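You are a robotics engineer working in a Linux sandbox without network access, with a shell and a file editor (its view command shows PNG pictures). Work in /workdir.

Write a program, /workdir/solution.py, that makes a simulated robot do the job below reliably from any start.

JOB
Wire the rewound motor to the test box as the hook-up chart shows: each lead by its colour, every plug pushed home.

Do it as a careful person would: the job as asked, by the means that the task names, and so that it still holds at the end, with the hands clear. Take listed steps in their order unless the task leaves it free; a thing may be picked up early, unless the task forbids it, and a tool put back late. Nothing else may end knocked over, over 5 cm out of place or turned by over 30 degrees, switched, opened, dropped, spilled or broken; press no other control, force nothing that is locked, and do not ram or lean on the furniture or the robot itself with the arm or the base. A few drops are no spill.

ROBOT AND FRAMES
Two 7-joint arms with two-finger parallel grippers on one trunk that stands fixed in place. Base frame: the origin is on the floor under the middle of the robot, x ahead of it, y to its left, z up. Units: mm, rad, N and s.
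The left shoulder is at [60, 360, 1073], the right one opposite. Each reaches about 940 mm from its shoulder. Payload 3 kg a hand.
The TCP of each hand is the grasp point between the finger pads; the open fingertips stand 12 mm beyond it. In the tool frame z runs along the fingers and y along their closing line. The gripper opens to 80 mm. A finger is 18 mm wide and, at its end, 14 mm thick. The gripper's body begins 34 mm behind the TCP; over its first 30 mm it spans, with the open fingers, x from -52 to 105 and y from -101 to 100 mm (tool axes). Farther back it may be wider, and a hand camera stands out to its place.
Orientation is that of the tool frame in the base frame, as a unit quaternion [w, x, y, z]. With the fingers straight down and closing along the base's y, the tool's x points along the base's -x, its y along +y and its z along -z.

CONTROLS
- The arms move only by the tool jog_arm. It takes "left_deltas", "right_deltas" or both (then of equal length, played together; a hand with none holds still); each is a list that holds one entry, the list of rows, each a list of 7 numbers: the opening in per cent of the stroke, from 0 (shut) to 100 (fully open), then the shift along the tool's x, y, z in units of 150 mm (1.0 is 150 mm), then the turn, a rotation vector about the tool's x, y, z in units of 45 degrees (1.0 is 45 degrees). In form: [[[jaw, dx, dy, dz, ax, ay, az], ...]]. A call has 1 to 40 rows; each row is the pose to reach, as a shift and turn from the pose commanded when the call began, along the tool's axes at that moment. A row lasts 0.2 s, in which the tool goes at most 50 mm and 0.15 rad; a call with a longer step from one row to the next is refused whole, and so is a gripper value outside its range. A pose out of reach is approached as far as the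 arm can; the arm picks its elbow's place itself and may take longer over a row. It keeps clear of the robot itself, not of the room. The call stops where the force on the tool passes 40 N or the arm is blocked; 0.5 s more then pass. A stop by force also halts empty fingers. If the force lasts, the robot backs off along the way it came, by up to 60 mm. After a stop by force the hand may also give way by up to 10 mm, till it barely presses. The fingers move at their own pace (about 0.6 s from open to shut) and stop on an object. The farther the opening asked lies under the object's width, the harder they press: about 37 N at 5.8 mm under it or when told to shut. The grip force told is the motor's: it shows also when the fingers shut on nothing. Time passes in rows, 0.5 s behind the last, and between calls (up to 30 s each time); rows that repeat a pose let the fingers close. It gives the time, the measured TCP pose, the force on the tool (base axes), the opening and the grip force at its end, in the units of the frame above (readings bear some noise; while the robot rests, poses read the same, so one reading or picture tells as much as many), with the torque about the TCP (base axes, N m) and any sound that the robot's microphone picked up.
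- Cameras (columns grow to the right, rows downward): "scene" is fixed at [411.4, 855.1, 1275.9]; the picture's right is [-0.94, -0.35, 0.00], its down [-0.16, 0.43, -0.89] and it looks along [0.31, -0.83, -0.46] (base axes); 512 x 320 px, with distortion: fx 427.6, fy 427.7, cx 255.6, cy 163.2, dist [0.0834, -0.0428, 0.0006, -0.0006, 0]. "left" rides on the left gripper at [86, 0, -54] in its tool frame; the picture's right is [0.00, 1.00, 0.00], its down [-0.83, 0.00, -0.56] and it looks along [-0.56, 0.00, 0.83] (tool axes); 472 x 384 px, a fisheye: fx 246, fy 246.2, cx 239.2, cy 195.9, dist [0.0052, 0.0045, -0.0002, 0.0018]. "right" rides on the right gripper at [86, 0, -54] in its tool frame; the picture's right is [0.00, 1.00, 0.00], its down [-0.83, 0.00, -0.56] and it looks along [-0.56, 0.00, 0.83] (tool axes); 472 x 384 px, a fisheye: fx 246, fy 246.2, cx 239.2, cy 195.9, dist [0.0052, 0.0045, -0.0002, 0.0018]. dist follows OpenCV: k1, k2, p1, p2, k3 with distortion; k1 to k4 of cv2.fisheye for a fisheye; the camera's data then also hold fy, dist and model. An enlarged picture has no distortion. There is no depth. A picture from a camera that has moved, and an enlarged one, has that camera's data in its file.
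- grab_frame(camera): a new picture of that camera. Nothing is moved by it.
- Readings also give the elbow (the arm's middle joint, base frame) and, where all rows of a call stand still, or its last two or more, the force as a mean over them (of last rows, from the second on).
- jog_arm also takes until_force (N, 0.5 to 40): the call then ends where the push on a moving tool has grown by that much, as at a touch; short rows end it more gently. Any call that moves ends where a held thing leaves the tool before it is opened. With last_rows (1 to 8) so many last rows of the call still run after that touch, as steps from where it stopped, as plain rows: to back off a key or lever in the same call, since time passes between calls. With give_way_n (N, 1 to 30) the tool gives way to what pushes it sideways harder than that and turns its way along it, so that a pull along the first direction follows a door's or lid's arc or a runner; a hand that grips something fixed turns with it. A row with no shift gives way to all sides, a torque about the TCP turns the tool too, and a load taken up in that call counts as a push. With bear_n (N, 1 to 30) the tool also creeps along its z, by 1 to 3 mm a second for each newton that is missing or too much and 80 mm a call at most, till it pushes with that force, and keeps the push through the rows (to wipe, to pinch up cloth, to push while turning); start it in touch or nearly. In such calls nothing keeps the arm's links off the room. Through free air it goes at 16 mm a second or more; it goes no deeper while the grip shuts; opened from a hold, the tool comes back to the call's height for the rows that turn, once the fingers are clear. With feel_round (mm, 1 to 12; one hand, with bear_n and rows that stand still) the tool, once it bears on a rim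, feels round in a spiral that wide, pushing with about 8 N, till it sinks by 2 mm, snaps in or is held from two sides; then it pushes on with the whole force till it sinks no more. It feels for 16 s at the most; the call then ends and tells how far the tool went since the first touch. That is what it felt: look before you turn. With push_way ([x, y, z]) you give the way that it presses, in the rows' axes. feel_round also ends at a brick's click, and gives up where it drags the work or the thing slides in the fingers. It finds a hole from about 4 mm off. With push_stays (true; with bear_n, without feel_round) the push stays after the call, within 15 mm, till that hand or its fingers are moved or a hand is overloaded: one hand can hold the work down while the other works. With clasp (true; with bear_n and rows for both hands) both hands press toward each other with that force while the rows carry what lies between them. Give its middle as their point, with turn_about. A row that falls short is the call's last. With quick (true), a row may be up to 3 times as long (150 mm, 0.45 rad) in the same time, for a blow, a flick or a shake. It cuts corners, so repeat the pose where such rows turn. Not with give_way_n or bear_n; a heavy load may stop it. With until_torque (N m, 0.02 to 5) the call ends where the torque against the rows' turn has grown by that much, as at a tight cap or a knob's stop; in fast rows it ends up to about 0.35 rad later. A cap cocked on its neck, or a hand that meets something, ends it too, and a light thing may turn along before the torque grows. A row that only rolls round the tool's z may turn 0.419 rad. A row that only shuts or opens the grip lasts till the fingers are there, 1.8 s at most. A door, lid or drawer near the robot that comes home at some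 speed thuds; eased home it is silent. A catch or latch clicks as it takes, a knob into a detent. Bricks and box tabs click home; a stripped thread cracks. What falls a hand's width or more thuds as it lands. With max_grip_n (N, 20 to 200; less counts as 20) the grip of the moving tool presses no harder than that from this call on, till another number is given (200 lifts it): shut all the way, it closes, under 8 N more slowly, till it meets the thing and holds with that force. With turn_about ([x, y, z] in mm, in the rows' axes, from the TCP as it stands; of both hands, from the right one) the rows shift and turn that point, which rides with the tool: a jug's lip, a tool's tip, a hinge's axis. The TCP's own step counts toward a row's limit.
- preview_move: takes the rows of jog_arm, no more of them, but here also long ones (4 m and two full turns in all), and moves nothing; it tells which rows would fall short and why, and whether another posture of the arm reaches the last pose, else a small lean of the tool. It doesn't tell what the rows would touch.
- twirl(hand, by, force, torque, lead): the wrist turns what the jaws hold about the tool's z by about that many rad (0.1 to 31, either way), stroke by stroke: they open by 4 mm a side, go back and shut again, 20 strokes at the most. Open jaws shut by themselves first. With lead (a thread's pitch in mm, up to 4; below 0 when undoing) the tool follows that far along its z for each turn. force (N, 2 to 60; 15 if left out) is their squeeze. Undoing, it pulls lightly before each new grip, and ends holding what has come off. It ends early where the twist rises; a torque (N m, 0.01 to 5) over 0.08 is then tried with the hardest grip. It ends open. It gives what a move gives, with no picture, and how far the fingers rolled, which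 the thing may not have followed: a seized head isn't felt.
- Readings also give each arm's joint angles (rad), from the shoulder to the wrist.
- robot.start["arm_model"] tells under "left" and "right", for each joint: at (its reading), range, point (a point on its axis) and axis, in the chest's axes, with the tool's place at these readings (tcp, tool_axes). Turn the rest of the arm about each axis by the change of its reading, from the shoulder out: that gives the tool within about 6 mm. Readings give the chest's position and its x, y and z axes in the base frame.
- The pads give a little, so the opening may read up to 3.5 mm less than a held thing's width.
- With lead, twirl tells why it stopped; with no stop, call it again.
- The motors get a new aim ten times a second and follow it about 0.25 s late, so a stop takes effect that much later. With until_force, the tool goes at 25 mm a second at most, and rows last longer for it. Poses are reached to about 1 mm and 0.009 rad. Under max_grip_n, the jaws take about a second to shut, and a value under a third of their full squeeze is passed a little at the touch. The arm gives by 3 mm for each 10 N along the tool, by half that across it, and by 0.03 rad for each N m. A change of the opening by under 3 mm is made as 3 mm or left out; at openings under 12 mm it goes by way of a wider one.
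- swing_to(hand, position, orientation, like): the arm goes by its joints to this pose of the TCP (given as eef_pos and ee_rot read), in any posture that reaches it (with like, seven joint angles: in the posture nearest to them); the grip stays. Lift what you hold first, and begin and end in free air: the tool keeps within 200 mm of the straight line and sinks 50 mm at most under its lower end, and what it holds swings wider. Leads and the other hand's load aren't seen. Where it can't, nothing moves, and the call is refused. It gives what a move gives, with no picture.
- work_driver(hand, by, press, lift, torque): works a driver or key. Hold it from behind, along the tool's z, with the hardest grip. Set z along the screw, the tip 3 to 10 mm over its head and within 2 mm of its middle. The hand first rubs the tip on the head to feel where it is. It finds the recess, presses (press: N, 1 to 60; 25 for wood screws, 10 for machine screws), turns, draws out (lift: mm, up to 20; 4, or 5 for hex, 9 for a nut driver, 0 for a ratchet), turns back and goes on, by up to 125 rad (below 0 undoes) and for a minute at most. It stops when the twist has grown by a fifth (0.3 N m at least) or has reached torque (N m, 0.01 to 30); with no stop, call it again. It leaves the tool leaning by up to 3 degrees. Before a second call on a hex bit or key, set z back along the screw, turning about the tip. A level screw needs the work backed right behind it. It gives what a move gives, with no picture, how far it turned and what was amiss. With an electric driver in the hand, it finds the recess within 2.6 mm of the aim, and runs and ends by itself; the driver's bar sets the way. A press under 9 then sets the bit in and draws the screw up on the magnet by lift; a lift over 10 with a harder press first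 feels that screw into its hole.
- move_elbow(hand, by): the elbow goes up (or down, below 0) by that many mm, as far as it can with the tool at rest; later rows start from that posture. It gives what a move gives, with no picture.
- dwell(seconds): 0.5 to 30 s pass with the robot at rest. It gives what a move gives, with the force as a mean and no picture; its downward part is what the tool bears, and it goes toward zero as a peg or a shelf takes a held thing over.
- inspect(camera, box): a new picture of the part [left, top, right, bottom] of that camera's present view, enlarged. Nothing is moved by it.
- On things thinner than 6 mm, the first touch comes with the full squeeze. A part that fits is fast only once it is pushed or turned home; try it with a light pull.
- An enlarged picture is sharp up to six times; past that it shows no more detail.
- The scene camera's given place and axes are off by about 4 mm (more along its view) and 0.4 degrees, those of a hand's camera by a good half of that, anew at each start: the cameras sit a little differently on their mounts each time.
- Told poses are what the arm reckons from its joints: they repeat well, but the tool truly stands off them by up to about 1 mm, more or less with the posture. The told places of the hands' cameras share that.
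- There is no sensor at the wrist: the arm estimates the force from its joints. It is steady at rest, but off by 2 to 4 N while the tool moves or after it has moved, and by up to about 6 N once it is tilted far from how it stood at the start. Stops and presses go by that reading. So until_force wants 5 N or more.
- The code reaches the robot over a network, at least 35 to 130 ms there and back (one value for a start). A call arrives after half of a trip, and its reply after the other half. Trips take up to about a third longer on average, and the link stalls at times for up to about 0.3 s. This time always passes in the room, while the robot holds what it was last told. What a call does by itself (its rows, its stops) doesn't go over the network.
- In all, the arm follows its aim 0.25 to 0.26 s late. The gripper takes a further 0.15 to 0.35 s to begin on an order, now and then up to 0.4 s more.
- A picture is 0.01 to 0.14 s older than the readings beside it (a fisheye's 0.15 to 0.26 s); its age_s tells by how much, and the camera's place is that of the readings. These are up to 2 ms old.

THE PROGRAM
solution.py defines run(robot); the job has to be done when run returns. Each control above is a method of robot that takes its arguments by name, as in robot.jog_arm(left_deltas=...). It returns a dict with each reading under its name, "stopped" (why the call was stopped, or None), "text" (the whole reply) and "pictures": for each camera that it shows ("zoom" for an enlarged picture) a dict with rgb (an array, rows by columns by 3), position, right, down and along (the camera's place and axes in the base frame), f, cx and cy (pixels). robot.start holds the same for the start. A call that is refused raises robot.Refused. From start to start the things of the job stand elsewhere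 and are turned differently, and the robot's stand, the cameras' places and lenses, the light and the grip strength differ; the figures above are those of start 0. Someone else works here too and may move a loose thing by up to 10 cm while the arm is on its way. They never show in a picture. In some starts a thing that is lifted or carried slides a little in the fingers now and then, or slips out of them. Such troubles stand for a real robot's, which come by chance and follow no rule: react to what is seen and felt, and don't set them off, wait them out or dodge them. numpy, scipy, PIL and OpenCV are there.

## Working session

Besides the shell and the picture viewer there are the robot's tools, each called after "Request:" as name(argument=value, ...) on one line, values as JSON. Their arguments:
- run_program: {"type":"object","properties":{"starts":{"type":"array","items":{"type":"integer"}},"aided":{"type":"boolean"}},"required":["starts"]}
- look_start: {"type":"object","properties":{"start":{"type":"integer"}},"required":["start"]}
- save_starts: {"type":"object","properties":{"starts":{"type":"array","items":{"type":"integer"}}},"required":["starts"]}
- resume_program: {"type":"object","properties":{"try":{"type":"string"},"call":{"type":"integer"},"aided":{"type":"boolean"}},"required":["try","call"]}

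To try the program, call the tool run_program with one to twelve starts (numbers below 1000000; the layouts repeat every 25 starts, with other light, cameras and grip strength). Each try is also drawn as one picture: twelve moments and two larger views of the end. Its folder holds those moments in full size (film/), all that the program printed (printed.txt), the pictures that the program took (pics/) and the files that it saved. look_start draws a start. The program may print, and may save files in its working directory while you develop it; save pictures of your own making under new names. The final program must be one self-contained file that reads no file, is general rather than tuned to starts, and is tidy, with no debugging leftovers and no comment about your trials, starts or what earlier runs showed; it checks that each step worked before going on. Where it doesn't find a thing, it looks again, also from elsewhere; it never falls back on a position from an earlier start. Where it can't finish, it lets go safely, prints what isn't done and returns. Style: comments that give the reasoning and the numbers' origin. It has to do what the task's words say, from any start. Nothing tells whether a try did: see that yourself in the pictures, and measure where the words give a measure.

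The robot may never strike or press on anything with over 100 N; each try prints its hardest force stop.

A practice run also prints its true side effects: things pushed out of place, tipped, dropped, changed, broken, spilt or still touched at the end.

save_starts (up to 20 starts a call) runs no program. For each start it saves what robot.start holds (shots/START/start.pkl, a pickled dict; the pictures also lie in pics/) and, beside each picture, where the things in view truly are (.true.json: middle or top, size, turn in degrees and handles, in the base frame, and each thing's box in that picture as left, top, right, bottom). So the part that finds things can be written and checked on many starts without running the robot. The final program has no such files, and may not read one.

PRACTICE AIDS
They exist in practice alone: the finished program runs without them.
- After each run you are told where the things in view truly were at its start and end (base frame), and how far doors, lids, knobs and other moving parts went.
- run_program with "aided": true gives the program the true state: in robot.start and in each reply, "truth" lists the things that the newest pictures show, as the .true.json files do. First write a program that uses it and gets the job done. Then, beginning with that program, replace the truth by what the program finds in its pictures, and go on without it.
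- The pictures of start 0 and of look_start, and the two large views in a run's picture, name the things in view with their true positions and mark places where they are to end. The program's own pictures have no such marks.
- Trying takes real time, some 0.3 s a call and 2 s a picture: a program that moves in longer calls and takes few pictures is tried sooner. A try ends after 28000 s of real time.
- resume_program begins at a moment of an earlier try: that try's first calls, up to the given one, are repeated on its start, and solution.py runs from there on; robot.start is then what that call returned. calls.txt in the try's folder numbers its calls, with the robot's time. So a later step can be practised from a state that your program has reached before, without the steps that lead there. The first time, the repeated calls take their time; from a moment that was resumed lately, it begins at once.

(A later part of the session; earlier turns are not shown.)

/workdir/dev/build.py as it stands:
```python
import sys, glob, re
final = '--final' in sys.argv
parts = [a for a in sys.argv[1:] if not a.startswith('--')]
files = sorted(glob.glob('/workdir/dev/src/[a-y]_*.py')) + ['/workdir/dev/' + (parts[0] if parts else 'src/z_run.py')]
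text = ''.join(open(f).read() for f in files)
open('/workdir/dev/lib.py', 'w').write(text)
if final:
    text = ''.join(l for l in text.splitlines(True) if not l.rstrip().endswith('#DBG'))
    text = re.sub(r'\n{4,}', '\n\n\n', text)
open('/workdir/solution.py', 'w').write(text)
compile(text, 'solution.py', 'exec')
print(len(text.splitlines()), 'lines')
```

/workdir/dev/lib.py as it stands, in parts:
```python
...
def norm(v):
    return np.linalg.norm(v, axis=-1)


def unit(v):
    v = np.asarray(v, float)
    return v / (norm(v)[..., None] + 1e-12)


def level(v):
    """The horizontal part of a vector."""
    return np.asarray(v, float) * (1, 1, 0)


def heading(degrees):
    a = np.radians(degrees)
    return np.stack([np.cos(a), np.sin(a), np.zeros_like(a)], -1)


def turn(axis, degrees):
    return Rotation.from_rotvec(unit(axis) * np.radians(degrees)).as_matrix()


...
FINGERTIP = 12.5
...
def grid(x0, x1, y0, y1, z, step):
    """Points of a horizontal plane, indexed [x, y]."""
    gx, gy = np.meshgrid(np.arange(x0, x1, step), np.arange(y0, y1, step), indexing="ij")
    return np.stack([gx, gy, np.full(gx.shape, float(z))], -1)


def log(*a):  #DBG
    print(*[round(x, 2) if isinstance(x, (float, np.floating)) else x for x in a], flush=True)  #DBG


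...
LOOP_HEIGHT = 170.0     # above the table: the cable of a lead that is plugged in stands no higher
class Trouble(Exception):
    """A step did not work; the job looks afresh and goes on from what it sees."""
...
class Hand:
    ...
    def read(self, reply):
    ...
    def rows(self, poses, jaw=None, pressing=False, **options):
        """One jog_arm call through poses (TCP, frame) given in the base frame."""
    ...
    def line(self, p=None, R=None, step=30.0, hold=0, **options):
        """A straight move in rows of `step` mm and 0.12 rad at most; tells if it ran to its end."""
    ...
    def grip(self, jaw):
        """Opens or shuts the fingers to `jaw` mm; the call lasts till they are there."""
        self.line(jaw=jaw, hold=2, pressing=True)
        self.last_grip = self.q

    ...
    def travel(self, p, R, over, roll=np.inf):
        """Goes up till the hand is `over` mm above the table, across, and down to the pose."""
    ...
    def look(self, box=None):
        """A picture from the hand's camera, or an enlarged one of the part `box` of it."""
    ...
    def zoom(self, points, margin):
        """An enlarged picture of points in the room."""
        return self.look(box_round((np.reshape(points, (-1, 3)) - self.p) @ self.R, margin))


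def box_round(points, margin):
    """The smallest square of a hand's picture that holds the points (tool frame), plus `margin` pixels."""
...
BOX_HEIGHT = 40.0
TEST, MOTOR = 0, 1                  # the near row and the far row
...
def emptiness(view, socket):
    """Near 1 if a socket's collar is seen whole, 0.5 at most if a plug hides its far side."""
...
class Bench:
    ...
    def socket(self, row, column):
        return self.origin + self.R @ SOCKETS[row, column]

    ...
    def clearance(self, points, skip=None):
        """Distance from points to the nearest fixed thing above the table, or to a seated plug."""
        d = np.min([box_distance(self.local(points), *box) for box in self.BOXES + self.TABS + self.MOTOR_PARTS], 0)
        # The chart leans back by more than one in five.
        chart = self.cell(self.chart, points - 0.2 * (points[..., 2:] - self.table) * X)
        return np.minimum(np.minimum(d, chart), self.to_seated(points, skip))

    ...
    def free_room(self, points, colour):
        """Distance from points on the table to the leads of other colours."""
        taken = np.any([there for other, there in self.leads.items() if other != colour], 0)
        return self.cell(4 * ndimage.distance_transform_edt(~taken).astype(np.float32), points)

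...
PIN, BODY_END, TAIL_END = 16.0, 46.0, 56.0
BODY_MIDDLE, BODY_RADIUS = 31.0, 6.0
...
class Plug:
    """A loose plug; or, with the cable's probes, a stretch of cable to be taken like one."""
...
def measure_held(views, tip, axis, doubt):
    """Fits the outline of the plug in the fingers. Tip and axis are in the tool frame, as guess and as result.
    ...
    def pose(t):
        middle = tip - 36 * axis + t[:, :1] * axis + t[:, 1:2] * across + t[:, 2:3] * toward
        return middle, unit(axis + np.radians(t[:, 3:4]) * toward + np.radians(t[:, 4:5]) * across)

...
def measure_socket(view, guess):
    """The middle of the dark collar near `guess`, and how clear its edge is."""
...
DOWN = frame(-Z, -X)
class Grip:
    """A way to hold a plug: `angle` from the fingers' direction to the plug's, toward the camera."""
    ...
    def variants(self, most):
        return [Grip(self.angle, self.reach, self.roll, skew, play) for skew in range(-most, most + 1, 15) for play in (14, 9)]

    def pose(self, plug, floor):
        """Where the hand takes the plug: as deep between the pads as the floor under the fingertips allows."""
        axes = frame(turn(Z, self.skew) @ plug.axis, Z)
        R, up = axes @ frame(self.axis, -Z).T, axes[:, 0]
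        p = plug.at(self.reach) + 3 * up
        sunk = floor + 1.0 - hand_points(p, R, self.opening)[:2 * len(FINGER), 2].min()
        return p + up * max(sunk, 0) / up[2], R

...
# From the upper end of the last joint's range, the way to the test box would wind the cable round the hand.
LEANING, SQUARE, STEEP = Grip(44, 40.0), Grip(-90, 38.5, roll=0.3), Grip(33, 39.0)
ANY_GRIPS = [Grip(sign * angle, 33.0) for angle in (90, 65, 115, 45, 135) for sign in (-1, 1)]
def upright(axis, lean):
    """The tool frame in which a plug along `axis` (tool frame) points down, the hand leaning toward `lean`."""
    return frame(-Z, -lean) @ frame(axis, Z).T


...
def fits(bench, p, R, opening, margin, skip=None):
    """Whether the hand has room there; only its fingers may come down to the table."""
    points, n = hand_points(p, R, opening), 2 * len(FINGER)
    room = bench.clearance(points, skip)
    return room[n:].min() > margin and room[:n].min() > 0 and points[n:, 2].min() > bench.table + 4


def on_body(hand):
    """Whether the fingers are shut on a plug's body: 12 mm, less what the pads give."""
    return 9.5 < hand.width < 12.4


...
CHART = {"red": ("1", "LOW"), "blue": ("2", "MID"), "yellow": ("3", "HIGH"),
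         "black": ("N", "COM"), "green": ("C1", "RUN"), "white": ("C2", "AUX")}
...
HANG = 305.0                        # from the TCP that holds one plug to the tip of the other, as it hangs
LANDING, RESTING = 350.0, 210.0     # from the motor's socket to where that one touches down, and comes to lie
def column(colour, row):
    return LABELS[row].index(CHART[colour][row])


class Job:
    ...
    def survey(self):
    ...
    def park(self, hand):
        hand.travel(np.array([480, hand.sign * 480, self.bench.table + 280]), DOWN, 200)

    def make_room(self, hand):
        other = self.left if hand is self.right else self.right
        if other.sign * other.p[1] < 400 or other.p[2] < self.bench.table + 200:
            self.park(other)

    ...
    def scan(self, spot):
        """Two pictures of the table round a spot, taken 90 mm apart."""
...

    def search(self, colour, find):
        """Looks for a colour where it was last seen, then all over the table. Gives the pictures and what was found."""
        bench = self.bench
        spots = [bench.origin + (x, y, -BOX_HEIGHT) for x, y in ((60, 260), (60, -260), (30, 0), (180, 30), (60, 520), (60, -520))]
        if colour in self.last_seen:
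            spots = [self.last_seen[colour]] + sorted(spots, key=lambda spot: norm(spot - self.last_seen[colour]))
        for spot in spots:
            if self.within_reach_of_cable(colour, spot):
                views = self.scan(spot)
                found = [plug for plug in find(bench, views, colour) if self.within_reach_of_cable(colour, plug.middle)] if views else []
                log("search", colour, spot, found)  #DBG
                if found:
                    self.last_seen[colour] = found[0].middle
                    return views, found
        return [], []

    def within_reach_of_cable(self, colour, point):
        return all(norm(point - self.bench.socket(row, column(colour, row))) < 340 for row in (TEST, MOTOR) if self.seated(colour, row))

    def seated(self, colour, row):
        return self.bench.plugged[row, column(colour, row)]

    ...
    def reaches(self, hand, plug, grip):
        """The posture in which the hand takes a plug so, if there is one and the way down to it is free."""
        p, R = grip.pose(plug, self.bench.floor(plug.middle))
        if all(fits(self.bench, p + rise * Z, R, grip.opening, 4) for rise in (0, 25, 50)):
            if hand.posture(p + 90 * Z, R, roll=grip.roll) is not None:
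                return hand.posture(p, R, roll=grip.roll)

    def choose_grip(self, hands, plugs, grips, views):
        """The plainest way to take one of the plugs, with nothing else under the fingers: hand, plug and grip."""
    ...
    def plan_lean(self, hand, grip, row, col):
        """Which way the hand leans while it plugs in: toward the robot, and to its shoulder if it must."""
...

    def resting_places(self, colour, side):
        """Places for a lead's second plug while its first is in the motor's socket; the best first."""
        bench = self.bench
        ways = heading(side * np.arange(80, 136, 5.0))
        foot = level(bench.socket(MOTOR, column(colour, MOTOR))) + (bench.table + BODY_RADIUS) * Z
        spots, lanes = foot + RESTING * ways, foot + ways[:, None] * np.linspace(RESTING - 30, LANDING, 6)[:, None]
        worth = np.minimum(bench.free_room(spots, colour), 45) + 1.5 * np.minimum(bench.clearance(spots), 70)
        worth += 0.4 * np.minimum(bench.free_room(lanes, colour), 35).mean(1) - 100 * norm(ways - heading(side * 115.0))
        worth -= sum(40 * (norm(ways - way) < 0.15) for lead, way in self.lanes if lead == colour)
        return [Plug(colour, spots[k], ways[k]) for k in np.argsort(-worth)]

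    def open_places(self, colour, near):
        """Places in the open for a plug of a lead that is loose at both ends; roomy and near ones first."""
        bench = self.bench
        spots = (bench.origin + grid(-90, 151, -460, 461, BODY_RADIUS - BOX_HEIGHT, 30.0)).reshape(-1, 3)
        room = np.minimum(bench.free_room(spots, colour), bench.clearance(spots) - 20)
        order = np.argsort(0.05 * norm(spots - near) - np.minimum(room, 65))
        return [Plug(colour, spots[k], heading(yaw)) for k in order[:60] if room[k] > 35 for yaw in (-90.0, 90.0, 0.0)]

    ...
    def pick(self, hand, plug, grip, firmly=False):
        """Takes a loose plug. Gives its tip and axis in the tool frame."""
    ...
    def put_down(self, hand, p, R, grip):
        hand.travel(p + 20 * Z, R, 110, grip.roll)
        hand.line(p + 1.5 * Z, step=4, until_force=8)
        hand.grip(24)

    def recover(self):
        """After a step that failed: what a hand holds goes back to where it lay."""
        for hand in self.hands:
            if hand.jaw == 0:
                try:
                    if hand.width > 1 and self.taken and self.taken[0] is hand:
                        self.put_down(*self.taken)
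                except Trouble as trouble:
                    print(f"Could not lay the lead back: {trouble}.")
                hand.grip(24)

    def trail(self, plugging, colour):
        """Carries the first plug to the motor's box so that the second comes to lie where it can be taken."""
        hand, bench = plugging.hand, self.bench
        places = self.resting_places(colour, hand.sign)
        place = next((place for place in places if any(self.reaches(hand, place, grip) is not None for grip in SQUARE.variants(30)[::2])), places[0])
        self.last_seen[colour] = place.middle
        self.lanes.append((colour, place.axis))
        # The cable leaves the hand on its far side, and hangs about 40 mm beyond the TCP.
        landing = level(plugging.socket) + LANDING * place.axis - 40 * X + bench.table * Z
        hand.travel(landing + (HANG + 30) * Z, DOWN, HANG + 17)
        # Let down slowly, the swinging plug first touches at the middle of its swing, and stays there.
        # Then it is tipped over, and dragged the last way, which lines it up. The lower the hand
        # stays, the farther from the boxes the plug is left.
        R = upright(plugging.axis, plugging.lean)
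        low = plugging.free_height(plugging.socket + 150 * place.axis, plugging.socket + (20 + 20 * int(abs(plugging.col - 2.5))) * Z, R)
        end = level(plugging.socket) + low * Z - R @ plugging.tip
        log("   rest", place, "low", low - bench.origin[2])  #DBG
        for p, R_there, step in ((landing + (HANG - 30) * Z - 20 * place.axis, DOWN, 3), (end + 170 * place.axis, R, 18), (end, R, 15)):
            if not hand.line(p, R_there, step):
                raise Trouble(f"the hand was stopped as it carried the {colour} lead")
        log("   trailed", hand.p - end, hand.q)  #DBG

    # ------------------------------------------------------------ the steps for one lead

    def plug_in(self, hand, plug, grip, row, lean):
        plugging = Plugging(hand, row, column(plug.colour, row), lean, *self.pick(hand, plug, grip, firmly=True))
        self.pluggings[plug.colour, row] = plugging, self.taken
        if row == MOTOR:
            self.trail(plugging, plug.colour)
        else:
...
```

```bash
cd /workdir/dev; cat > src/g_insert.py <<'E'


# ---------------------------------------------------------------- from the fingers into a socket

# Where to try (along the view, across it). A pin finds its hole from 0.8 mm off, and the
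# pictures leave more doubt along the view.
POKES = [(0, 0), (-1.15, 0), (1.15, 0), (-0.6, 1), (0.6, -1), (-0.6, -1), (0.6, 1), (-2.3, 0), (2.3, 0)]
GIVE = 0.62         # mm that the outstretched arm yields for each newton


class Plugging:
    """A hand that holds a plug, and the socket that the plug belongs in."""

    def __init__(self, hand, row, col, lean, tip, axis):
        self.hand, self.bench = hand, hand.bench
        self.row, self.col, self.socket = row, col, hand.bench.socket(row, col)
        self.lean, self.side = lean, np.cross(Z, lean)
        self.tip, self.axis = tip, axis         # of the plug, in the tool frame
        self.hole, self.rest_force = self.socket, hand.force
        self.last_pose = None

    def pin(self):
        return self.hand.p + self.hand.R @ self.tip

    def depth(self):
        return self.hole[2] - self.pin()[2]

    def rel(self, p):  #DBG
        return np.array([p @ self.lean, p @ self.side, p[2]])  #DBG

    def free_height(self, start, end, R):
        """The lowest height, from that of `end` up, at which the pin can go level from `start` to `end`."""
        way = end + np.linspace(0, 1, 12)[:, None] * level(start - end)
        for rise in (0, 8, 16, 30, 45, 60):
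            if all(fits(self.bench, at - R @ self.tip, R, 12, 3) and self.bench.clearance(at) > 6 for at in way + rise * Z):
                break
        return end[2] + rise

    def glide(self, target, R, hold=0):
        """Takes the pin's tip level to a place, over whatever stands between."""
        hand = self.hand
        start = hand.aim + hand.aim_R @ self.tip
        z = self.free_height(start, target, R)
        for at in (level(start) + max(z, start[2]) * Z, level(target) + z * Z, target):
            p = at - R @ self.tip
            if norm(p - hand.aim) > 0.1 and not hand.line(p, R, hold=hold * (norm(at - target) < 0.1)):
                raise Trouble("the hand was stopped on its way to the socket")

    def glimpse(self):
        if not on_body(self.hand):
            raise Trouble("the plug has slipped in the fingers")
        return self.hand.look(box_round(np.array([self.tip + 8 * self.axis, self.tip - 60 * self.axis]), 12))

    def see_plug(self):
        """Measures how the plug sits in the fingers, against three backgrounds."""
        start, R = self.pin(), upright(self.axis, self.lean)
        views = [self.glimpse()]
        for back, way in ((7, 1), (14, -1)):
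            self.glide(start + back * self.lean + 5 * way * self.side, turn(Z, 5 * way) @ R)
            views.append(self.glimpse())
        # The camera's mount leaves the distance in doubt. Under a square grip, the cable's pull tilts the plug.
        self.tip, self.axis = measure_held(views, self.tip, self.axis, (3.5, 1.2, 2.5, 1.5 if self.row == MOTOR else 2.8, 1.0))

    def see_hole(self, R):
        """The socket as the camera that sees the plug sees it, so that the camera's own errors cancel; and its eye."""
        # Under a square grip the plug itself hides the hole from lower down.
        over = self.socket + (14 if self.row == MOTOR else 28) * Z
        looks = []
        for aside, up in ((0, 0), (14, 6), (-14, 6), (0, 24)):      # a cable may hang in the way
            self.glide(over + aside * self.side + up * Z, R, hold=2)
            view = self.hand.zoom(self.socket, 39)
            looks.append((*measure_socket(view, self.socket), view.eye))
            log("   socket", self.rel(looks[-1][0] - self.socket), "clear", looks[-1][1])  #DBG
            if looks[-1][1] > 0.5:
                break
        hole, clear, eye = max(looks, key=lambda look: look[1])
        if clear < 0.36:
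            raise Trouble("something covers the socket")
        return hole, eye

    def locate_hole(self, side):
        hand, R = self.hand, upright(self.axis, self.lean)
        hole, eye = self.see_hole(R)
        self.rest_force = hand.force
        # The picture gives the direction to the hole well, but not its distance. The pin, set
        # on the collar beside the hole, gives the height at which that direction meets the box.
        beside = level(hole + 4.5 * side * self.side) - R @ self.tip
        hand.line(beside + (hole[2] + 8) * Z)
        if hand.line(beside + (hole[2] - 9) * Z, step=1, until_force=6):
            raise Trouble("the pin did not meet the box")
        before = self.pin()  #DBG
        # The touch may have pushed the plug back between the pads.
        self.tip, self.axis = measure_held([self.glimpse()], self.tip, self.axis, (2.0, 0.4, 0.5, 0.6, 0.5))
        ray = hole - eye
        self.hole = hole + ray * (self.pin()[2] - hole[2]) / ray[2]
        self.sized = hole  #DBG
        log("   hole touch", self.rel(self.hole - hole), "tip moved", self.rel(self.pin() - before), "tilt", self.rel(R @ self.axis), "reach", hand.p[2] - self.socket[2])  #DBG
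        hand.line(level(hand.aim) + (hand.p[2] + 4) * Z, R)

    def find_hole(self):
        hand, R = self.hand, upright(self.axis, self.lean)
        top = 0
        for deep, side in POKES:
            spot = self.hole + deep * self.lean + side * self.side - R @ self.tip
            hand.rows([(level(hand.aim) + (spot[2] + 4) * Z, R)] + [(spot + h * Z, R) for h in (4, 3, 2, 1, 0, -1, -2.5, -4, -5.5)], pressing=True)
            if hand.stopped:
                break
            # Each miss may shift the plug a little in the pads, so a hit is told from the miss before.
            if self.depth() > top + 2.0:
                log("   poke", deep, side, self.rel(self.pin() - self.hole), self.rel(hand.force - self.rest_force))  #DBG
                # The pin slides in freely for about 9 mm.
                hand.line(spot - 10 * Z, step=1.5, pressing=True)
                return True
            top = np.clip(self.depth(), 0, top + 0.4)
            log("    miss", self.rel(self.pin() - self.hole), self.rel(hand.force - self.rest_force))  #DBG
        return False

    def steepen(self):
        """Turns the hand up round the plug, which the hole keeps upright, so that it has room to go down.

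        In the leaning grip the camera would meet the test box; in the square one the palm, if the plug has slid back.
        """
        hand = self.hand
        if self.row == MOTOR:
            angle = np.degrees(np.arctan2(self.axis[0], self.axis[2])) - STEEP_ANGLE
        else:
            angle = 12 * (hand.p[2] + self.depth() - PIN - self.socket[2] < 21)
        if angle > 2:
            log("   steepen", angle)  #DBG
            pin = self.pin()
            pads = hand.p + hand.R @ ((self.tip - 36 * self.axis) * (1, 0, 1))
            turns = [turn(self.side, -a) for a in np.linspace(0, angle, 5)[1:]]
            hand.rows([(pads + T @ (hand.aim - pads), T @ hand.aim_R) for T in turns], pressing=True)
            self.tip, self.axis = (pin - hand.p) @ hand.R, unit(-Z @ hand.R * (1, 0, 1))

    def press(self, stages, sound="snap"):
        """Pushes with each (force, sway) in turn, till the sound is heard. Below 0 the force pulls."""
        hand, since = self.hand, len(self.hand.heard)
        # Pushed up, the arm yields outward too, by a fifth as much; the push leans against that.
        way = 0.2 * unit(level(hand.kin.shoulder - hand.p)) - Z
        for force, sway in stages:
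            if sound in hand.heard[since:] or not -4 < self.depth() < PIN + 3:
                break
            move = GIVE * (force - (hand.force - self.rest_force)[2]) * way
            places = [hand.aim + move * s for s in np.linspace(0.2, 1, 5)]
            # A pin that stands a little aslant jams. Swayed to and fro it passes through upright, and goes on.
            places += [places[-1] + sway * (np.sin(a) * self.lean + 0.3 * np.sin(2 * a) * self.side)
                       for a in np.linspace(0, 2 * np.pi, 17)[1:] if sway]
            hand.rows([(p, hand.aim_R) for p in places], pressing=True)
            log("   press", force, sway, self.rel(self.pin() - self.hole), self.rel(hand.force - self.rest_force), hand.width)  #DBG
            if hand.stopped:
                break
        return sound in hand.heard[since:]

    def let_go(self):
        hand = self.hand
        hand.aim = hand.p
        hand.line(hold=1, pressing=True)
        hand.grip(20)

    def back_off(self):
        self.let_go()
        self.hand.line(self.hand.aim - 45 * self.hand.aim_R[:, 2], step=5, until_force=12)

    def press_on_shoulder(self):
        """For a fit that is tighter than the pads hold: they take the tail and bear on the body's rear face."""
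        hand = self.hand
        self.let_go()
        R = hand.aim_R
        low = np.array([9.0, 0, FINGERTIP]) if self.row == MOTOR else np.array([-9.0, 0, self.tip[2]])
        stem = level(hand.p + hand.R @ (self.tip * (1, 0, 1))) + self.hole[2] * Z
        hand.line(stem + (BODY_END + 1) * Z - R @ low, hold=1)
        hand.grip(7)
        if hand.line(hand.aim - (PIN + 4) * Z, step=1, until_force=6):
            return False
        hand.grip(0)
        self.tip = low + (-BODY_END * Z) @ R
        return self.press([(16, 3), (20, 6), (24, 8), (28, 4), (32, 4), (32, 8)])

    def push_home(self):
        hand, since = self.hand, len(self.hand.heard)
        self.steepen()
        self.press([(14, 0), (18, 0), (20, 1), (22, 2), (24, 3), (26, 4), (26, 5)])
        log("   DATA", hand.side, self.row, "sized", self.rel(self.pin() - self.sized), "touch", self.rel(self.pin() - self.hole))  #DBG
        self.last_pose = hand.p + (self.depth() - PIN) * Z, hand.aim_R, self.tip, self.axis
        # If the hand went down the whole way and nothing snapped, the pads have slid along the plug.
        return "snap" in hand.heard[since:] or self.depth() > PIN and self.press_on_shoulder()

    def run(self):
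        hand = self.hand
        for side in (1, -1, 1):
            self.see_plug()
            self.locate_hole(side)
            if self.find_hole() and self.push_home():
                self.bench.plugged[self.row, self.col] = True
                return self.back_off()
            hand.line(level(hand.p) + (hand.p[2] + self.depth() + 16) * Z, step=2.5, pressing=True)
        raise Trouble("the plug did not go home")

    def undo(self):
        """Takes the seated plug as it was last held, and pulls it out."""
        hand, since = self.hand, len(self.hand.heard)
        p, R, self.tip, self.axis = self.last_pose
        hand.jaw = 20
        hand.travel(p - 45 * R[:, 2], R, LOOP_HEIGHT)
        hand.line(p + 2 * R[:, 2], step=4, until_force=10)
        self.rest_force = hand.force
        hand.grip(0)
        self.tip = (self.hole - PIN * Z - hand.p) @ hand.R
        if on_body(hand):
            self.press([(-12, 0), (-17, 1), (-21, 2), (-25, 3), (-28, 4)], "pop")
        if not (on_body(hand) and ("pop" in hand.heard[since:] or self.depth() < 2)):
            self.back_off()
            raise Trouble("the plug would not come out again")
        hand.heard = hand.heard[:since]         # that pop was meant
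        self.bench.plugged[self.row, self.col] = False
E
python3 - <<'E'
def sub(path, old, new, count=1):
    s=open(path).read(); assert s.count(old)==1, (path, old[:60], s.count(old)); open(path,'w').write(s.replace(old,new))
sub('src/f_grips.py','LEANING, SQUARE, STEEP = Grip(44, 40.0), Grip(-90, 38.5, roll=0.3), Grip(33, 39.0)','LEANING, SQUARE = Grip(44, 40.0), Grip(-90, 38.5, roll=0.3)\nSTEEP_ANGLE = 33')
p='src/h_job.py'
s=open(p).read()
i=s.index('    def search(self, colour, find):'); j=s.index('    def within_reach_of_cable')
s=s[:i]+'''    def search(self, colour, find, sure):
        """Looks for a colour where it was last seen, then all over the table, till a find scores `sure`.

        Gives the pictures with the clearest find, and all that was found in them.
        """
        bench = self.bench
        spots = [bench.origin + (x, y, -BOX_HEIGHT) for x, y in ((60, 260), (60, -260), (30, 0), (180, 30), (60, 520), (60, -520))]
        if colour in self.last_seen:
            spots = [self.last_seen[colour]] + sorted(spots, key=lambda spot: norm(spot - self.last_seen[colour]))
        best, result = 0, ([], [])
        for spot in spots:
            if best < sure and self.within_reach_of_cable(colour, spot):
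                views = self.scan(spot)
                found = [plug for plug in find(bench, views, colour) if self.within_reach_of_cable(colour, plug.middle)] if views else []
                log("search", colour, spot, found)  #DBG
                if found and found[0].score > best:
                    best, result = found[0].score, (views, found)
                    self.last_seen[colour] = found[0].middle
        return result

'''+s[j:]
i=s.index('    def resting_places('); j=s.index('    def open_places(')
s=s[:i]+'''    def resting_places(self, colour, side):
        """Places for a lead's second plug while its first is in the motor's socket; the best first."""
        bench = self.bench
        ways = heading(side * np.arange(80, 131, 5.0))
        foot = level(bench.socket(MOTOR, column(colour, MOTOR))) + (bench.table + BODY_RADIUS) * Z
        spots, lanes = foot + RESTING * ways, foot + ways[:, None] * np.linspace(RESTING - 30, LANDING, 6)[:, None]
        worth = np.minimum(bench.free_room(spots, colour), 45) + 1.5 * np.minimum(bench.clearance(spots), 70)
        worth += 0.4 * np.minimum(bench.free_room(lanes, colour), 35).mean(1) - 100 * norm(ways - heading(side * 112.0))
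        worth -= sum(40 * (norm(ways - way) < 0.15) for lead, way in self.lanes if lead == colour)
        return [Plug(colour, spots[k], ways[k]) for k in np.argsort(-worth)]

'''+s[j:]
i=s.index('    def recover(self):')
s=s[:i]+'''    def recover(self):
        """After a step that failed: what a hand holds goes back to where it lay, or else down where it is."""
        for hand in self.hands:
            if hand.jaw == 0:
                if hand.width > 1 and self.taken and self.taken[0] is hand:
                    try:
                        self.put_down(*self.taken)
                    except Trouble:
                        hand.line(level(hand.aim) + (self.bench.table + 20) * Z, step=5, until_force=8)
                hand.grip(24)

    def trail(self, plugging, colour):
        """Carries the first plug to the motor's box so that the second comes to lie where it can be taken."""
        hand, bench = plugging.hand, self.bench
        places = self.resting_places(colour, hand.sign)
        place = next((place for place in places if any(self.reaches(hand, place, grip) is not None for grip in SQUARE.variants(30)[::2])), places[0])
        self.last_seen[colour] = place.middle
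        self.lanes.append((colour, place.axis))
        # The cable leaves the hand on its far side, and hangs about 55 mm beyond the TCP.
        landing = level(plugging.socket) + LANDING * place.axis - 55 * X + bench.table * Z
        hand.travel(landing + (HANG + 30) * Z, DOWN, HANG + 17)
        # Let down slowly, the swinging plug first touches at the middle of its swing, and stays there.
        # Then it is tipped over, and dragged the last way, which lines it up. The lower the hand
        # stays, the farther from the boxes the plug is left; so it passes in front of the seated plugs.
        R, before = upright(plugging.axis, plugging.lean), plugging.socket - 28 * X
        low = plugging.free_height(before + 170 * place.axis, before + 14 * Z, R)
        end = level(before) + low * Z - R @ plugging.tip
        log("   rest", place, "low", low - bench.origin[2])  #DBG
        for p, R_there, step in ((landing + (HANG - 30) * Z - 20 * place.axis, DOWN, 3), (end + 170 * place.axis, R, 18), (end, R, 15)):
            if not hand.line(p, R_there, step):
                raise Trouble(f"the hand was stopped as it carried the {colour} lead")
        log("   trailed", hand.p - end, hand.q)  #DBG

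    def draw_out(self, hand, colour):
        """Lays a lead that hangs from the hand straight on the table, beside the boxes."""
        lanes = self.bench.origin + grid(-60, 101, 200, 451, -BOX_HEIGHT, 20.0) * (1, hand.sign, 1)
        lane = lanes[np.minimum(self.bench.free_room(lanes, colour), 60).mean(1).argmax()]
        hand.travel(lane[0] + (HANG + 30) * Z, DOWN, HANG + 17)
        hand.line(lane[-4] + 90 * Z, step=12)
        hand.line(lane[-1] + 30 * Z, step=12)
        hand.grip(24)
        self.last_seen[colour] = lane[5]

    # ------------------------------------------------------------ the steps for one lead

    def plug_in(self, hand, plug, grip, row, lean):
        plugging = Plugging(hand, row, column(plug.colour, row), lean, *self.pick(hand, plug, grip, firmly=True))
        self.pluggings[plug.colour, row] = plugging, self.taken
        if row == MOTOR:
            self.trail(plugging, plug.colour)
        else:
            R = upright(plugging.axis, lean)
            hand.travel(plugging.socket + 70 * Z - 15 * X - R @ plugging.tip, R, 110)
        plugging.run()

    def unplug(self, colour, row):
        """Pulls a plug out, and carries it over the loose one, which would catch on other leads if it were dragged."""
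        plugging, taken = self.pluggings[colour, row]
        self.make_room(plugging.hand)
        plugging.undo()
        self.taken = taken
        plugging.hand.travel(level(self.last_seen[colour]) + (self.bench.table + LOOP_HEIGHT) * Z, DOWN, 130)
        return plugging

    def lay_again(self, colour):
        """The second plug can't be taken: the first comes out again, and the lead is trailed another way."""
        log("   lay again", colour)  #DBG
        plugging = self.unplug(colour, MOTOR)
        self.trail(plugging, colour)
        plugging.run()

    def fetch_by_cable(self, colour):
        """Neither plug can be taken: the lead is lifted by its cable and drawn out."""
        views, stretches = self.search(colour, find_cable, 0.4)
        stretches += [Plug(colour, s.middle, -s.axis, s.score, s.probes) for s in stretches]
        choice = stretches and self.choose_grip(self.hands, stretches, [g for a in (90, 65, 45) for g in Grip(a, BODY_MIDDLE).variants(30)[1::2]], views)
        if not choice:
            raise Trouble(f"no part of the {colour} lead is within reach")
        self.pick(*choice)
        self.draw_out(choice[0], colour)

    def advance(self, colour, finish):
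        """One step with a lead. Tells if it is done: at both ends, or without `finish` at the motor's with the other at hand."""
        if self.seated(colour, TEST):
            if not self.seated(colour, MOTOR):      # that end has been pulled out: the lead is begun anew
                self.last_seen[colour] = self.bench.socket(MOTOR, column(colour, MOTOR))
                self.draw_out(self.unplug(colour, TEST).hand, colour)
            return self.seated(colour, TEST)
        row, wanted = (TEST, SQUARE) if self.seated(colour, MOTOR) else (MOTOR, LEANING)
        log("=====", colour, row, finish)  #DBG
        views, plugs = self.search(colour, find_plugs, 0.74)
        leans = {hand: self.plan_lean(hand, wanted, row, column(colour, row)) for hand in self.hands}
        able = [hand for hand in self.hands if leans[hand] is not None]
        if not able:
            raise Trouble(f"no hand gets at the {colour} lead's socket")
        missed = {plug: sum(norm(at - plug.middle) < 12 for at, _ in self.misses) for plug in plugs}
        choice = self.choose_grip(able, [plug for plug in plugs if missed[plug] < 2], wanted.variants(30), views)
        if choice:
            if row == TEST and not finish:
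                log("   ready", choice[0].side, choice[1:])  #DBG
                return True
            self.plug_in(*choice, row, leans[choice[0]])
            return row == TEST
        choice = self.choose_grip(self.hands, [plug for plug in plugs if missed[plug] < 3], [g for grip in ANY_GRIPS for g in grip.variants(45)], views)
        if not (choice and self.move(*choice, row, wanted, able)):
            self.lay_again(colour) if row == TEST else self.fetch_by_cable(colour)
        return False

    def move(self, hand, plug, grip, row, wanted, able):
        """Lays a plug where one of the `able` hands can take it with the `wanted` grip; tells if there is such a place."""
        straight = Grip(grip.angle, grip.reach)
        for place in self.resting_places(plug.colour, hand.sign) if row == TEST else self.open_places(plug.colour, plug.middle):
            if any(self.reaches(h, place, wanted) is not None for h in able) and self.reaches(hand, place, straight) is not None:
                log("   move to", place)  #DBG
                self.pick(hand, plug, grip)
                self.last_seen[plug.colour] = place.middle
                self.put_down(hand, *straight.pose(place, self.bench.table), straight)
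                return True
        return False

    # ------------------------------------------------------------ the whole job

    def work_on(self, colour, finish):
        for _ in range(7):
            try:
                if self.advance(colour, finish):
                    return
            except (Trouble, self.left.robot.Refused) as trouble:
                print(f"With the {colour} lead, {trouble}; looking again.")
                self.recover()

    def wire(self):
        """From the middle outward, so that the hand never passes a seated plug's cable on its way in.

        A finished lead falls into a loop toward the side that it came from, and would cover the motor's
        outer sockets. So the four outer leads go into the motor's box first, and are finished from the top down.
        """
        leads = sorted(CHART, key=lambda colour: abs(column(colour, MOTOR) - 2.4))
        for group in (leads[:2], leads[2:]):
            for colour in group:
                if not self.seated(colour, MOTOR):
                    self.work_on(colour, finish=False)
            for colour in reversed(group):
                self.work_on(colour, finish=True)

    def check(self):
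        """Looks at every socket from two places, since a cable may hide one. Tells if each holds its plug."""
        bench = self.bench
        views = self.scan(bench.origin + (50, 0, -BOX_HEIGHT))
        bare = np.array([[max(emptiness(view, bench.socket(row, col)) for view in views) for col in range(6)] for row in (TEST, MOTOR)])
        log("check", bare.ravel(), [hand.heard.count("pop") for hand in self.hands])  #DBG
        bench.plugged &= bare < 0.7
        return bench.plugged.all()
'''
open(p,'w').write(s)
E
cat > src/z_run.py <<'E'


def run(robot):
    job = Job(robot)
    job.survey()
    for _ in range(2):
        job.wire()
        if job.check():
            break
    job.park(job.left)
    job.park(job.right)
    log('DONE', job.bench.plugged.sum(), job.bench.plugged.astype(int).tolist(), job.left.time, job.right.time)  #DBG
E
python3 build.py; python3 -m pyflakes lib.py 2>/dev/null | head
```

```text
1442 lines
```

Request:
run_program(starts=[50,53])

```text
start 50: the program ran to its end; ended at 1278 s after 766 calls; force stops 0; side effects: none; picture: runs/028_start50/film.png
truly, at the start (base frame, mm): red test lead middle [614.0, 246.0, 722.0]; red plug middle [560.0, 155.0, 726.0], turned -13.0 degrees; red plug middle [602.0, 141.0, 726.0], turned 148.0 degrees; blue test lead middle [604.0, -403.0, 723.0]; blue plug middle [575.0, -302.0, 726.0], turned 173.0 degrees; blue plug middle [619.0, -299.0, 726.0], turned 116.0 degrees; yellow test lead middle [691.0, 325.0, 722.0]; yellow plug middle [654.0, 226.0, 726.0], turned -4.0 degrees; yellow plug middle [698.0, 219.0, 726.0], turned 164.0 degrees; black test lead middle [679.0, -415.0, 723.0]; black plug middle [665.0, -311.0, 726.0], turned 165.0 degrees; black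 plug middle [709.0, -314.0, 726.0], turned 5.0 degrees; green test lead middle [799.0, 270.0, 722.0]; green plug middle [794.0, 165.0, 726.0], turned 15.0 degrees; green plug middle [838.0, 172.0, 726.0], turned -176.0 degrees; white test lead middle [757.0, -357.0, 723.0]
truly, at the end (base frame, mm): red test lead middle [737.0, 54.0, 789.0]; red plug middle [762.0, 10.0, 772.0], turned 158.0 degrees; red plug middle [647.0, 50.0, 773.0], turned -48.0 degrees; blue test lead middle [730.0, -53.0, 825.0]; blue plug middle [647.0, 10.0, 772.0], turned 54.0 degrees; blue plug middle [762.0, -150.0, 772.0], turned 20.0 degrees; yellow test lead middle [744.0, -17.0, 799.0]; yellow plug middle [647.0, -30.0, 772.0], turned 127.0 degrees; yellow plug middle [762.0, -70.0, 772.0], turned 163.0 degrees; black test lead middle [740.0, -84.0, 811.0]; black plug middle [762.0, -30.0, 773.0], turned 14.0 degrees; black plug middle [647.0, -70.0, 772.0], turned 180.0 degrees; green test lead middle [706.0, -7.0, 812.0]; green plug middle [762.0, 50.0, 772.0], turned 160.0 degrees; green plug middle [647.0, -110.0, 774.0], turned -59.0 degrees; white test lead middle [735.0, -154.0, 787.0]
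56.3
   picture 136 right t 1158.3
   held [-1.3  -0.55 -1.55  1.05 -0.27  0.  ] q 3.11 tip [-37.72   0.72   8.65]
   picture 137 right t 1161.1
   socket [-0.3  -0.16  0.92] clear 0.68
   stopped right [ 640.1 -154.3  796.9] stopped in row 12 (right hand): the force on the tool changed by as much as was asked; the commanded pose now lies on the row's line, as far along as the tool got [-0.9  1.5 -2.2]
   picture 138 right t 1165.2
   held [ 0.92  0.08 -0.13 -0.08 -0.04  0.  ] q 3.5 tip [-38.64   0.66   8.81]
   hole touch [-0.66 -0.   -1.46] tip moved [-0.17 -0.05 -0.92] tilt [-0.  0. -1.] reach 38.0
   poke 0 0 [-0.12 -0.07 -5.07] [-1.7  1.3  2.2]
   press 14 0 [ -0.24  -0.1  -13.61] [-2.3  0.6 10.5] 11.2
    heard: snap
   press 18 0 [ -0.14  -0.28 -16.08] [-2.7  0.5 14.5] 11.2
   DATA right 0 sized [ -0.8   -0.28 -17.54] touch [ -0.14  -0.28 -16.08]
===== red 0 True
   picture 139 left t 1198.6
   picture 140 left t 1200.4
search red [696.03 162.41 724.9 ] [<red [696.  160.9 724.9] yaw 130 dip -0 s 0.95>]
   pick left <red [696.  160.9 724.9] yaw 130 dip -0 s 0.95> <grip -90 skew 0 open 26>
   picture 141 left t 1211.9
   close <red [692.8 161.3 724.9] yaw 130 dip -0 s 0.92>
   picture 142 left t 1213.3
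   close <red [692.9 161.9 724.9] yaw 130 dip -0 s 0.84>
   gripped 11.2 z 0.5 [-0.25  1.05  0.64  1.61 -0.83  0.78 -3.25]
   prior [-39.28   0.     7.86] [-1.  0. -0.]
   picture 143 left t 1231.7
   picture 144 left t 1233.4
   picture 145 left t 1235.5
   held [-1.72 -0.29  1.45  1.34  0.32  0.  ] q 4.29 tip [-37.54   0.11   5.58]
   picture 146 left t 1238.3
   socket [3.75 1.06 3.99] clear 0.71
   stopped left [639.   45.1 797.1] stopped in row 15 (left hand): the force on the tool changed by as much as was asked; the commanded pose now lies on the row's line, as far along as the tool got [-1.3 -1.3  3.9]
   picture 147 left t 1243.0
   held [ 0.08  0.06 -0.36 -0.21 -0.19  0.01] q 2.87 tip [-37.63   0.17   6.06]
   hole touch [-1.34  0.02 -3.26] tip moved [-0.49  0.06 -0.08] tilt [-0.  0. -1.] reach 38.2
   poke 0 0 [ 0.13 -0.28 -4.58] [ 1.  -2.6  3.1]
   press 14 0 [ -0.18  -0.47 -11.44] [ 1.9 -2.5 10.4] 11.2
    heard: snap
   press 18 0 [ -0.08  -0.61 -14.74] [ 0.7 -1.5 13.8] 11.2
   DATA left 0 sized [ -1.43  -0.59 -18.  ] touch [ -0.08  -0.61 -14.74]
   picture 148 left t 1271.0
   picture 149 left t 1272.6
check [0.28 0.22 0.26 0.42 0.22 0.27 0.22 0.14 0.22 0.15 0.16 0.34] [0, 0]
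DONE 12 [[1, 1, 1, 1, 1, 1], [1, 1, 1, 1, 1, 1]] 1277.4 1278.2

start 53: the program ran to its end; ended at 2068 s after 1307 calls; force stops 3, the hardest at 52 N; side effects: none; picture: runs/028_start53/film.png
truly, at the start (base frame, mm): red test lead middle [635.0, 335.0, 722.0]; red plug middle [575.0, 248.0, 726.0], turned -17.0 degrees; red plug middle [616.0, 231.0, 726.0], turned 145.0 degrees; blue test lead middle [616.0, -315.0, 723.0]; blue plug middle [591.0, -213.0, 726.0], turned 171.0 degrees; blue plug middle [635.0, -211.0, 726.0], turned 114.0 degrees; yellow test lead middle [729.0, 335.0, 724.0]; yellow plug middle [682.0, 238.0, 726.0], turned 164.0 degrees; yellow plug middle [725.0, 231.0, 726.0], turned 164.0 degrees; black test lead middle [715.0, -303.0, 723.0]; black plug middle [679.0, -204.0, 726.0], turned 178.0 degrees; black plug middle [722.0, -198.0, 726.0], turned 17.0 degrees; green test lead middle [795.0, 345.0, 724.0]; green plug middle [770.0, 247.0, 726.0], turned -2.0 degrees; green plug middle [809.0, 237.0, 726.0], turned -4.0 degrees; white test lead middle [831.0, -344.0, 723.0]
truly, at the end (base frame, mm): red test lead middle [736.0, 105.0, 789.0]; red plug middle [762.0, 60.0, 772.0], turned 154.0 degrees; red plug middle [647.0, 100.0, 772.0], turned -45.0 degrees; blue test lead middle [710.0, -39.0, 786.0]; blue plug middle [762.0, -100.0, 773.0], turned 10.0 degrees; blue plug middle [647.0, 60.0, 773.0], turned -94.0 degrees; yellow test lead middle [695.0, 61.0, 794.0]; yellow plug middle [762.0, -20.0, 772.0], turned 160.0 degrees; yellow plug middle [647.0, 20.0, 773.0], turned -155.0 degrees; black test lead middle [709.0, 57.0, 803.0]; black plug middle [762.0, 20.0, 772.0], turned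 15.0 degrees; black plug middle [647.0, -20.0, 772.0], turned 158.0 degrees; green test lead middle [687.0, 17.0, 799.0]; green plug middle [762.0, 100.0, 772.0], turned 116.0 degrees; green plug middle [647.0, -60.0, 772.0], turned 76.0 degrees; white test lead middle [739.0, -103.0, 789.0]
7 724.9] yaw 161 dip -0 s 0.94> <grip -90 skew 15 open 31>
   picture 251 left t 1964.0
   close <red [682.5 158.  724.9] yaw 160 dip -0 s 0.91>
   picture 252 left t 1965.3
   close <red [682.4 157.1 724.9] yaw 159 dip -0 s 0.87>
   stopped left [691.5 154.2 745.8] stopped in row 3 (left hand): the force on the tool changed by as much as was asked; the commanded pose now lies on the row's line, as far along as the tool got [ 0.5 -0.1 -0.8]
   stopped left [691.9 155.  739.6] stopped in row 6 (left hand): the force on the tool changed by as much as was asked; the commanded pose now lies on the row's line, as far along as the tool got [ 4.9 -1.   0.2]
With the red lead, something lies under the fingers beside the red plug; looking again.
===== red 0 True
   picture 253 left t 1986.4
   picture 254 left t 1988.0
search red [686.5  160.71 724.9 ] [<red [686.  161.2 724.9] yaw 161 dip -0 s 0.94>]
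   pick left <red [686.  161.2 724.9] yaw 161 dip -0 s 0.94> <grip -90 skew 30 open 38>
   picture 255 left t 1997.3
   close <red [683.1 155.3 724.9] yaw 160 dip -0 s 0.91>
   picture 256 left t 1998.5
   close <red [682.8 156.4 724.9] yaw 160 dip -0 s 0.90>
   gripped 11.4 z -0.3 [ 0.29  0.87  0.02  1.69 -0.03  0.58 -2.64]
   prior [-38.45  -0.     7.2 ] [-1.  0.  0.]
   picture 257 left t 2014.5
   picture 258 left t 2016.0
   picture 259 left t 2017.8
   held [ 0.35 -2.25  0.47  1.48 -0.03  0.01] q 3.45 tip [-38.79   2.28   5.82]
   picture 260 left t 2020.4
   socket [-2.68  4.8   2.12] clear 0.6
   stopped left [639.6  96.3 797.5] stopped in row 13 (left hand): the force on the tool changed by as much as was asked; the commanded pose now lies on the row's line, as far along as the tool got [5.4 0.1 1.8]
   picture 261 left t 2024.6
   held [ 0.09 -0.17  0.65 -0.01  0.1   0.01] q 2.81 tip [-38.86   2.37   5.17]
   hole touch [-1.01  0.1  -2.25] tip moved [ 0.65  0.09 -0.09] tilt [-0. -0. -1.] reach 38.6
   poke 0 0 [-0.2  -0.   -4.12] [ 1.4 -0.3  4.2]
   press 14 0 [ -0.62   0.25 -10.1 ] [ 0.7 -0.7 12.3] 11.4
   press 18 0 [ -0.64   0.03 -11.56] [ 1.9 -0.9 19.6] 11.4
   press 20 1 [ -0.84  -0.01 -11.86] [ 0.1  1.5 17. ] 11.4
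    heard: snap
   press 22 2 [ -0.73   0.15 -15.76] [-1.3  1.1 13.7] 11.4
   DATA left 0 sized [ -1.74   0.25 -18.  ] touch [ -0.73   0.15 -15.76]
   picture 262 left t 2061.2
   picture 263 left t 2062.8
check [0.25 0.29 0.3  0.33 0.4  0.34 0.59 0.15 0.62 0.1  0.1  0.22] [0, 0]
DONE 12 [[1, 1, 1, 1, 1, 1], [1, 1, 1, 1, 1, 1]] 2067.1 2067.8
```

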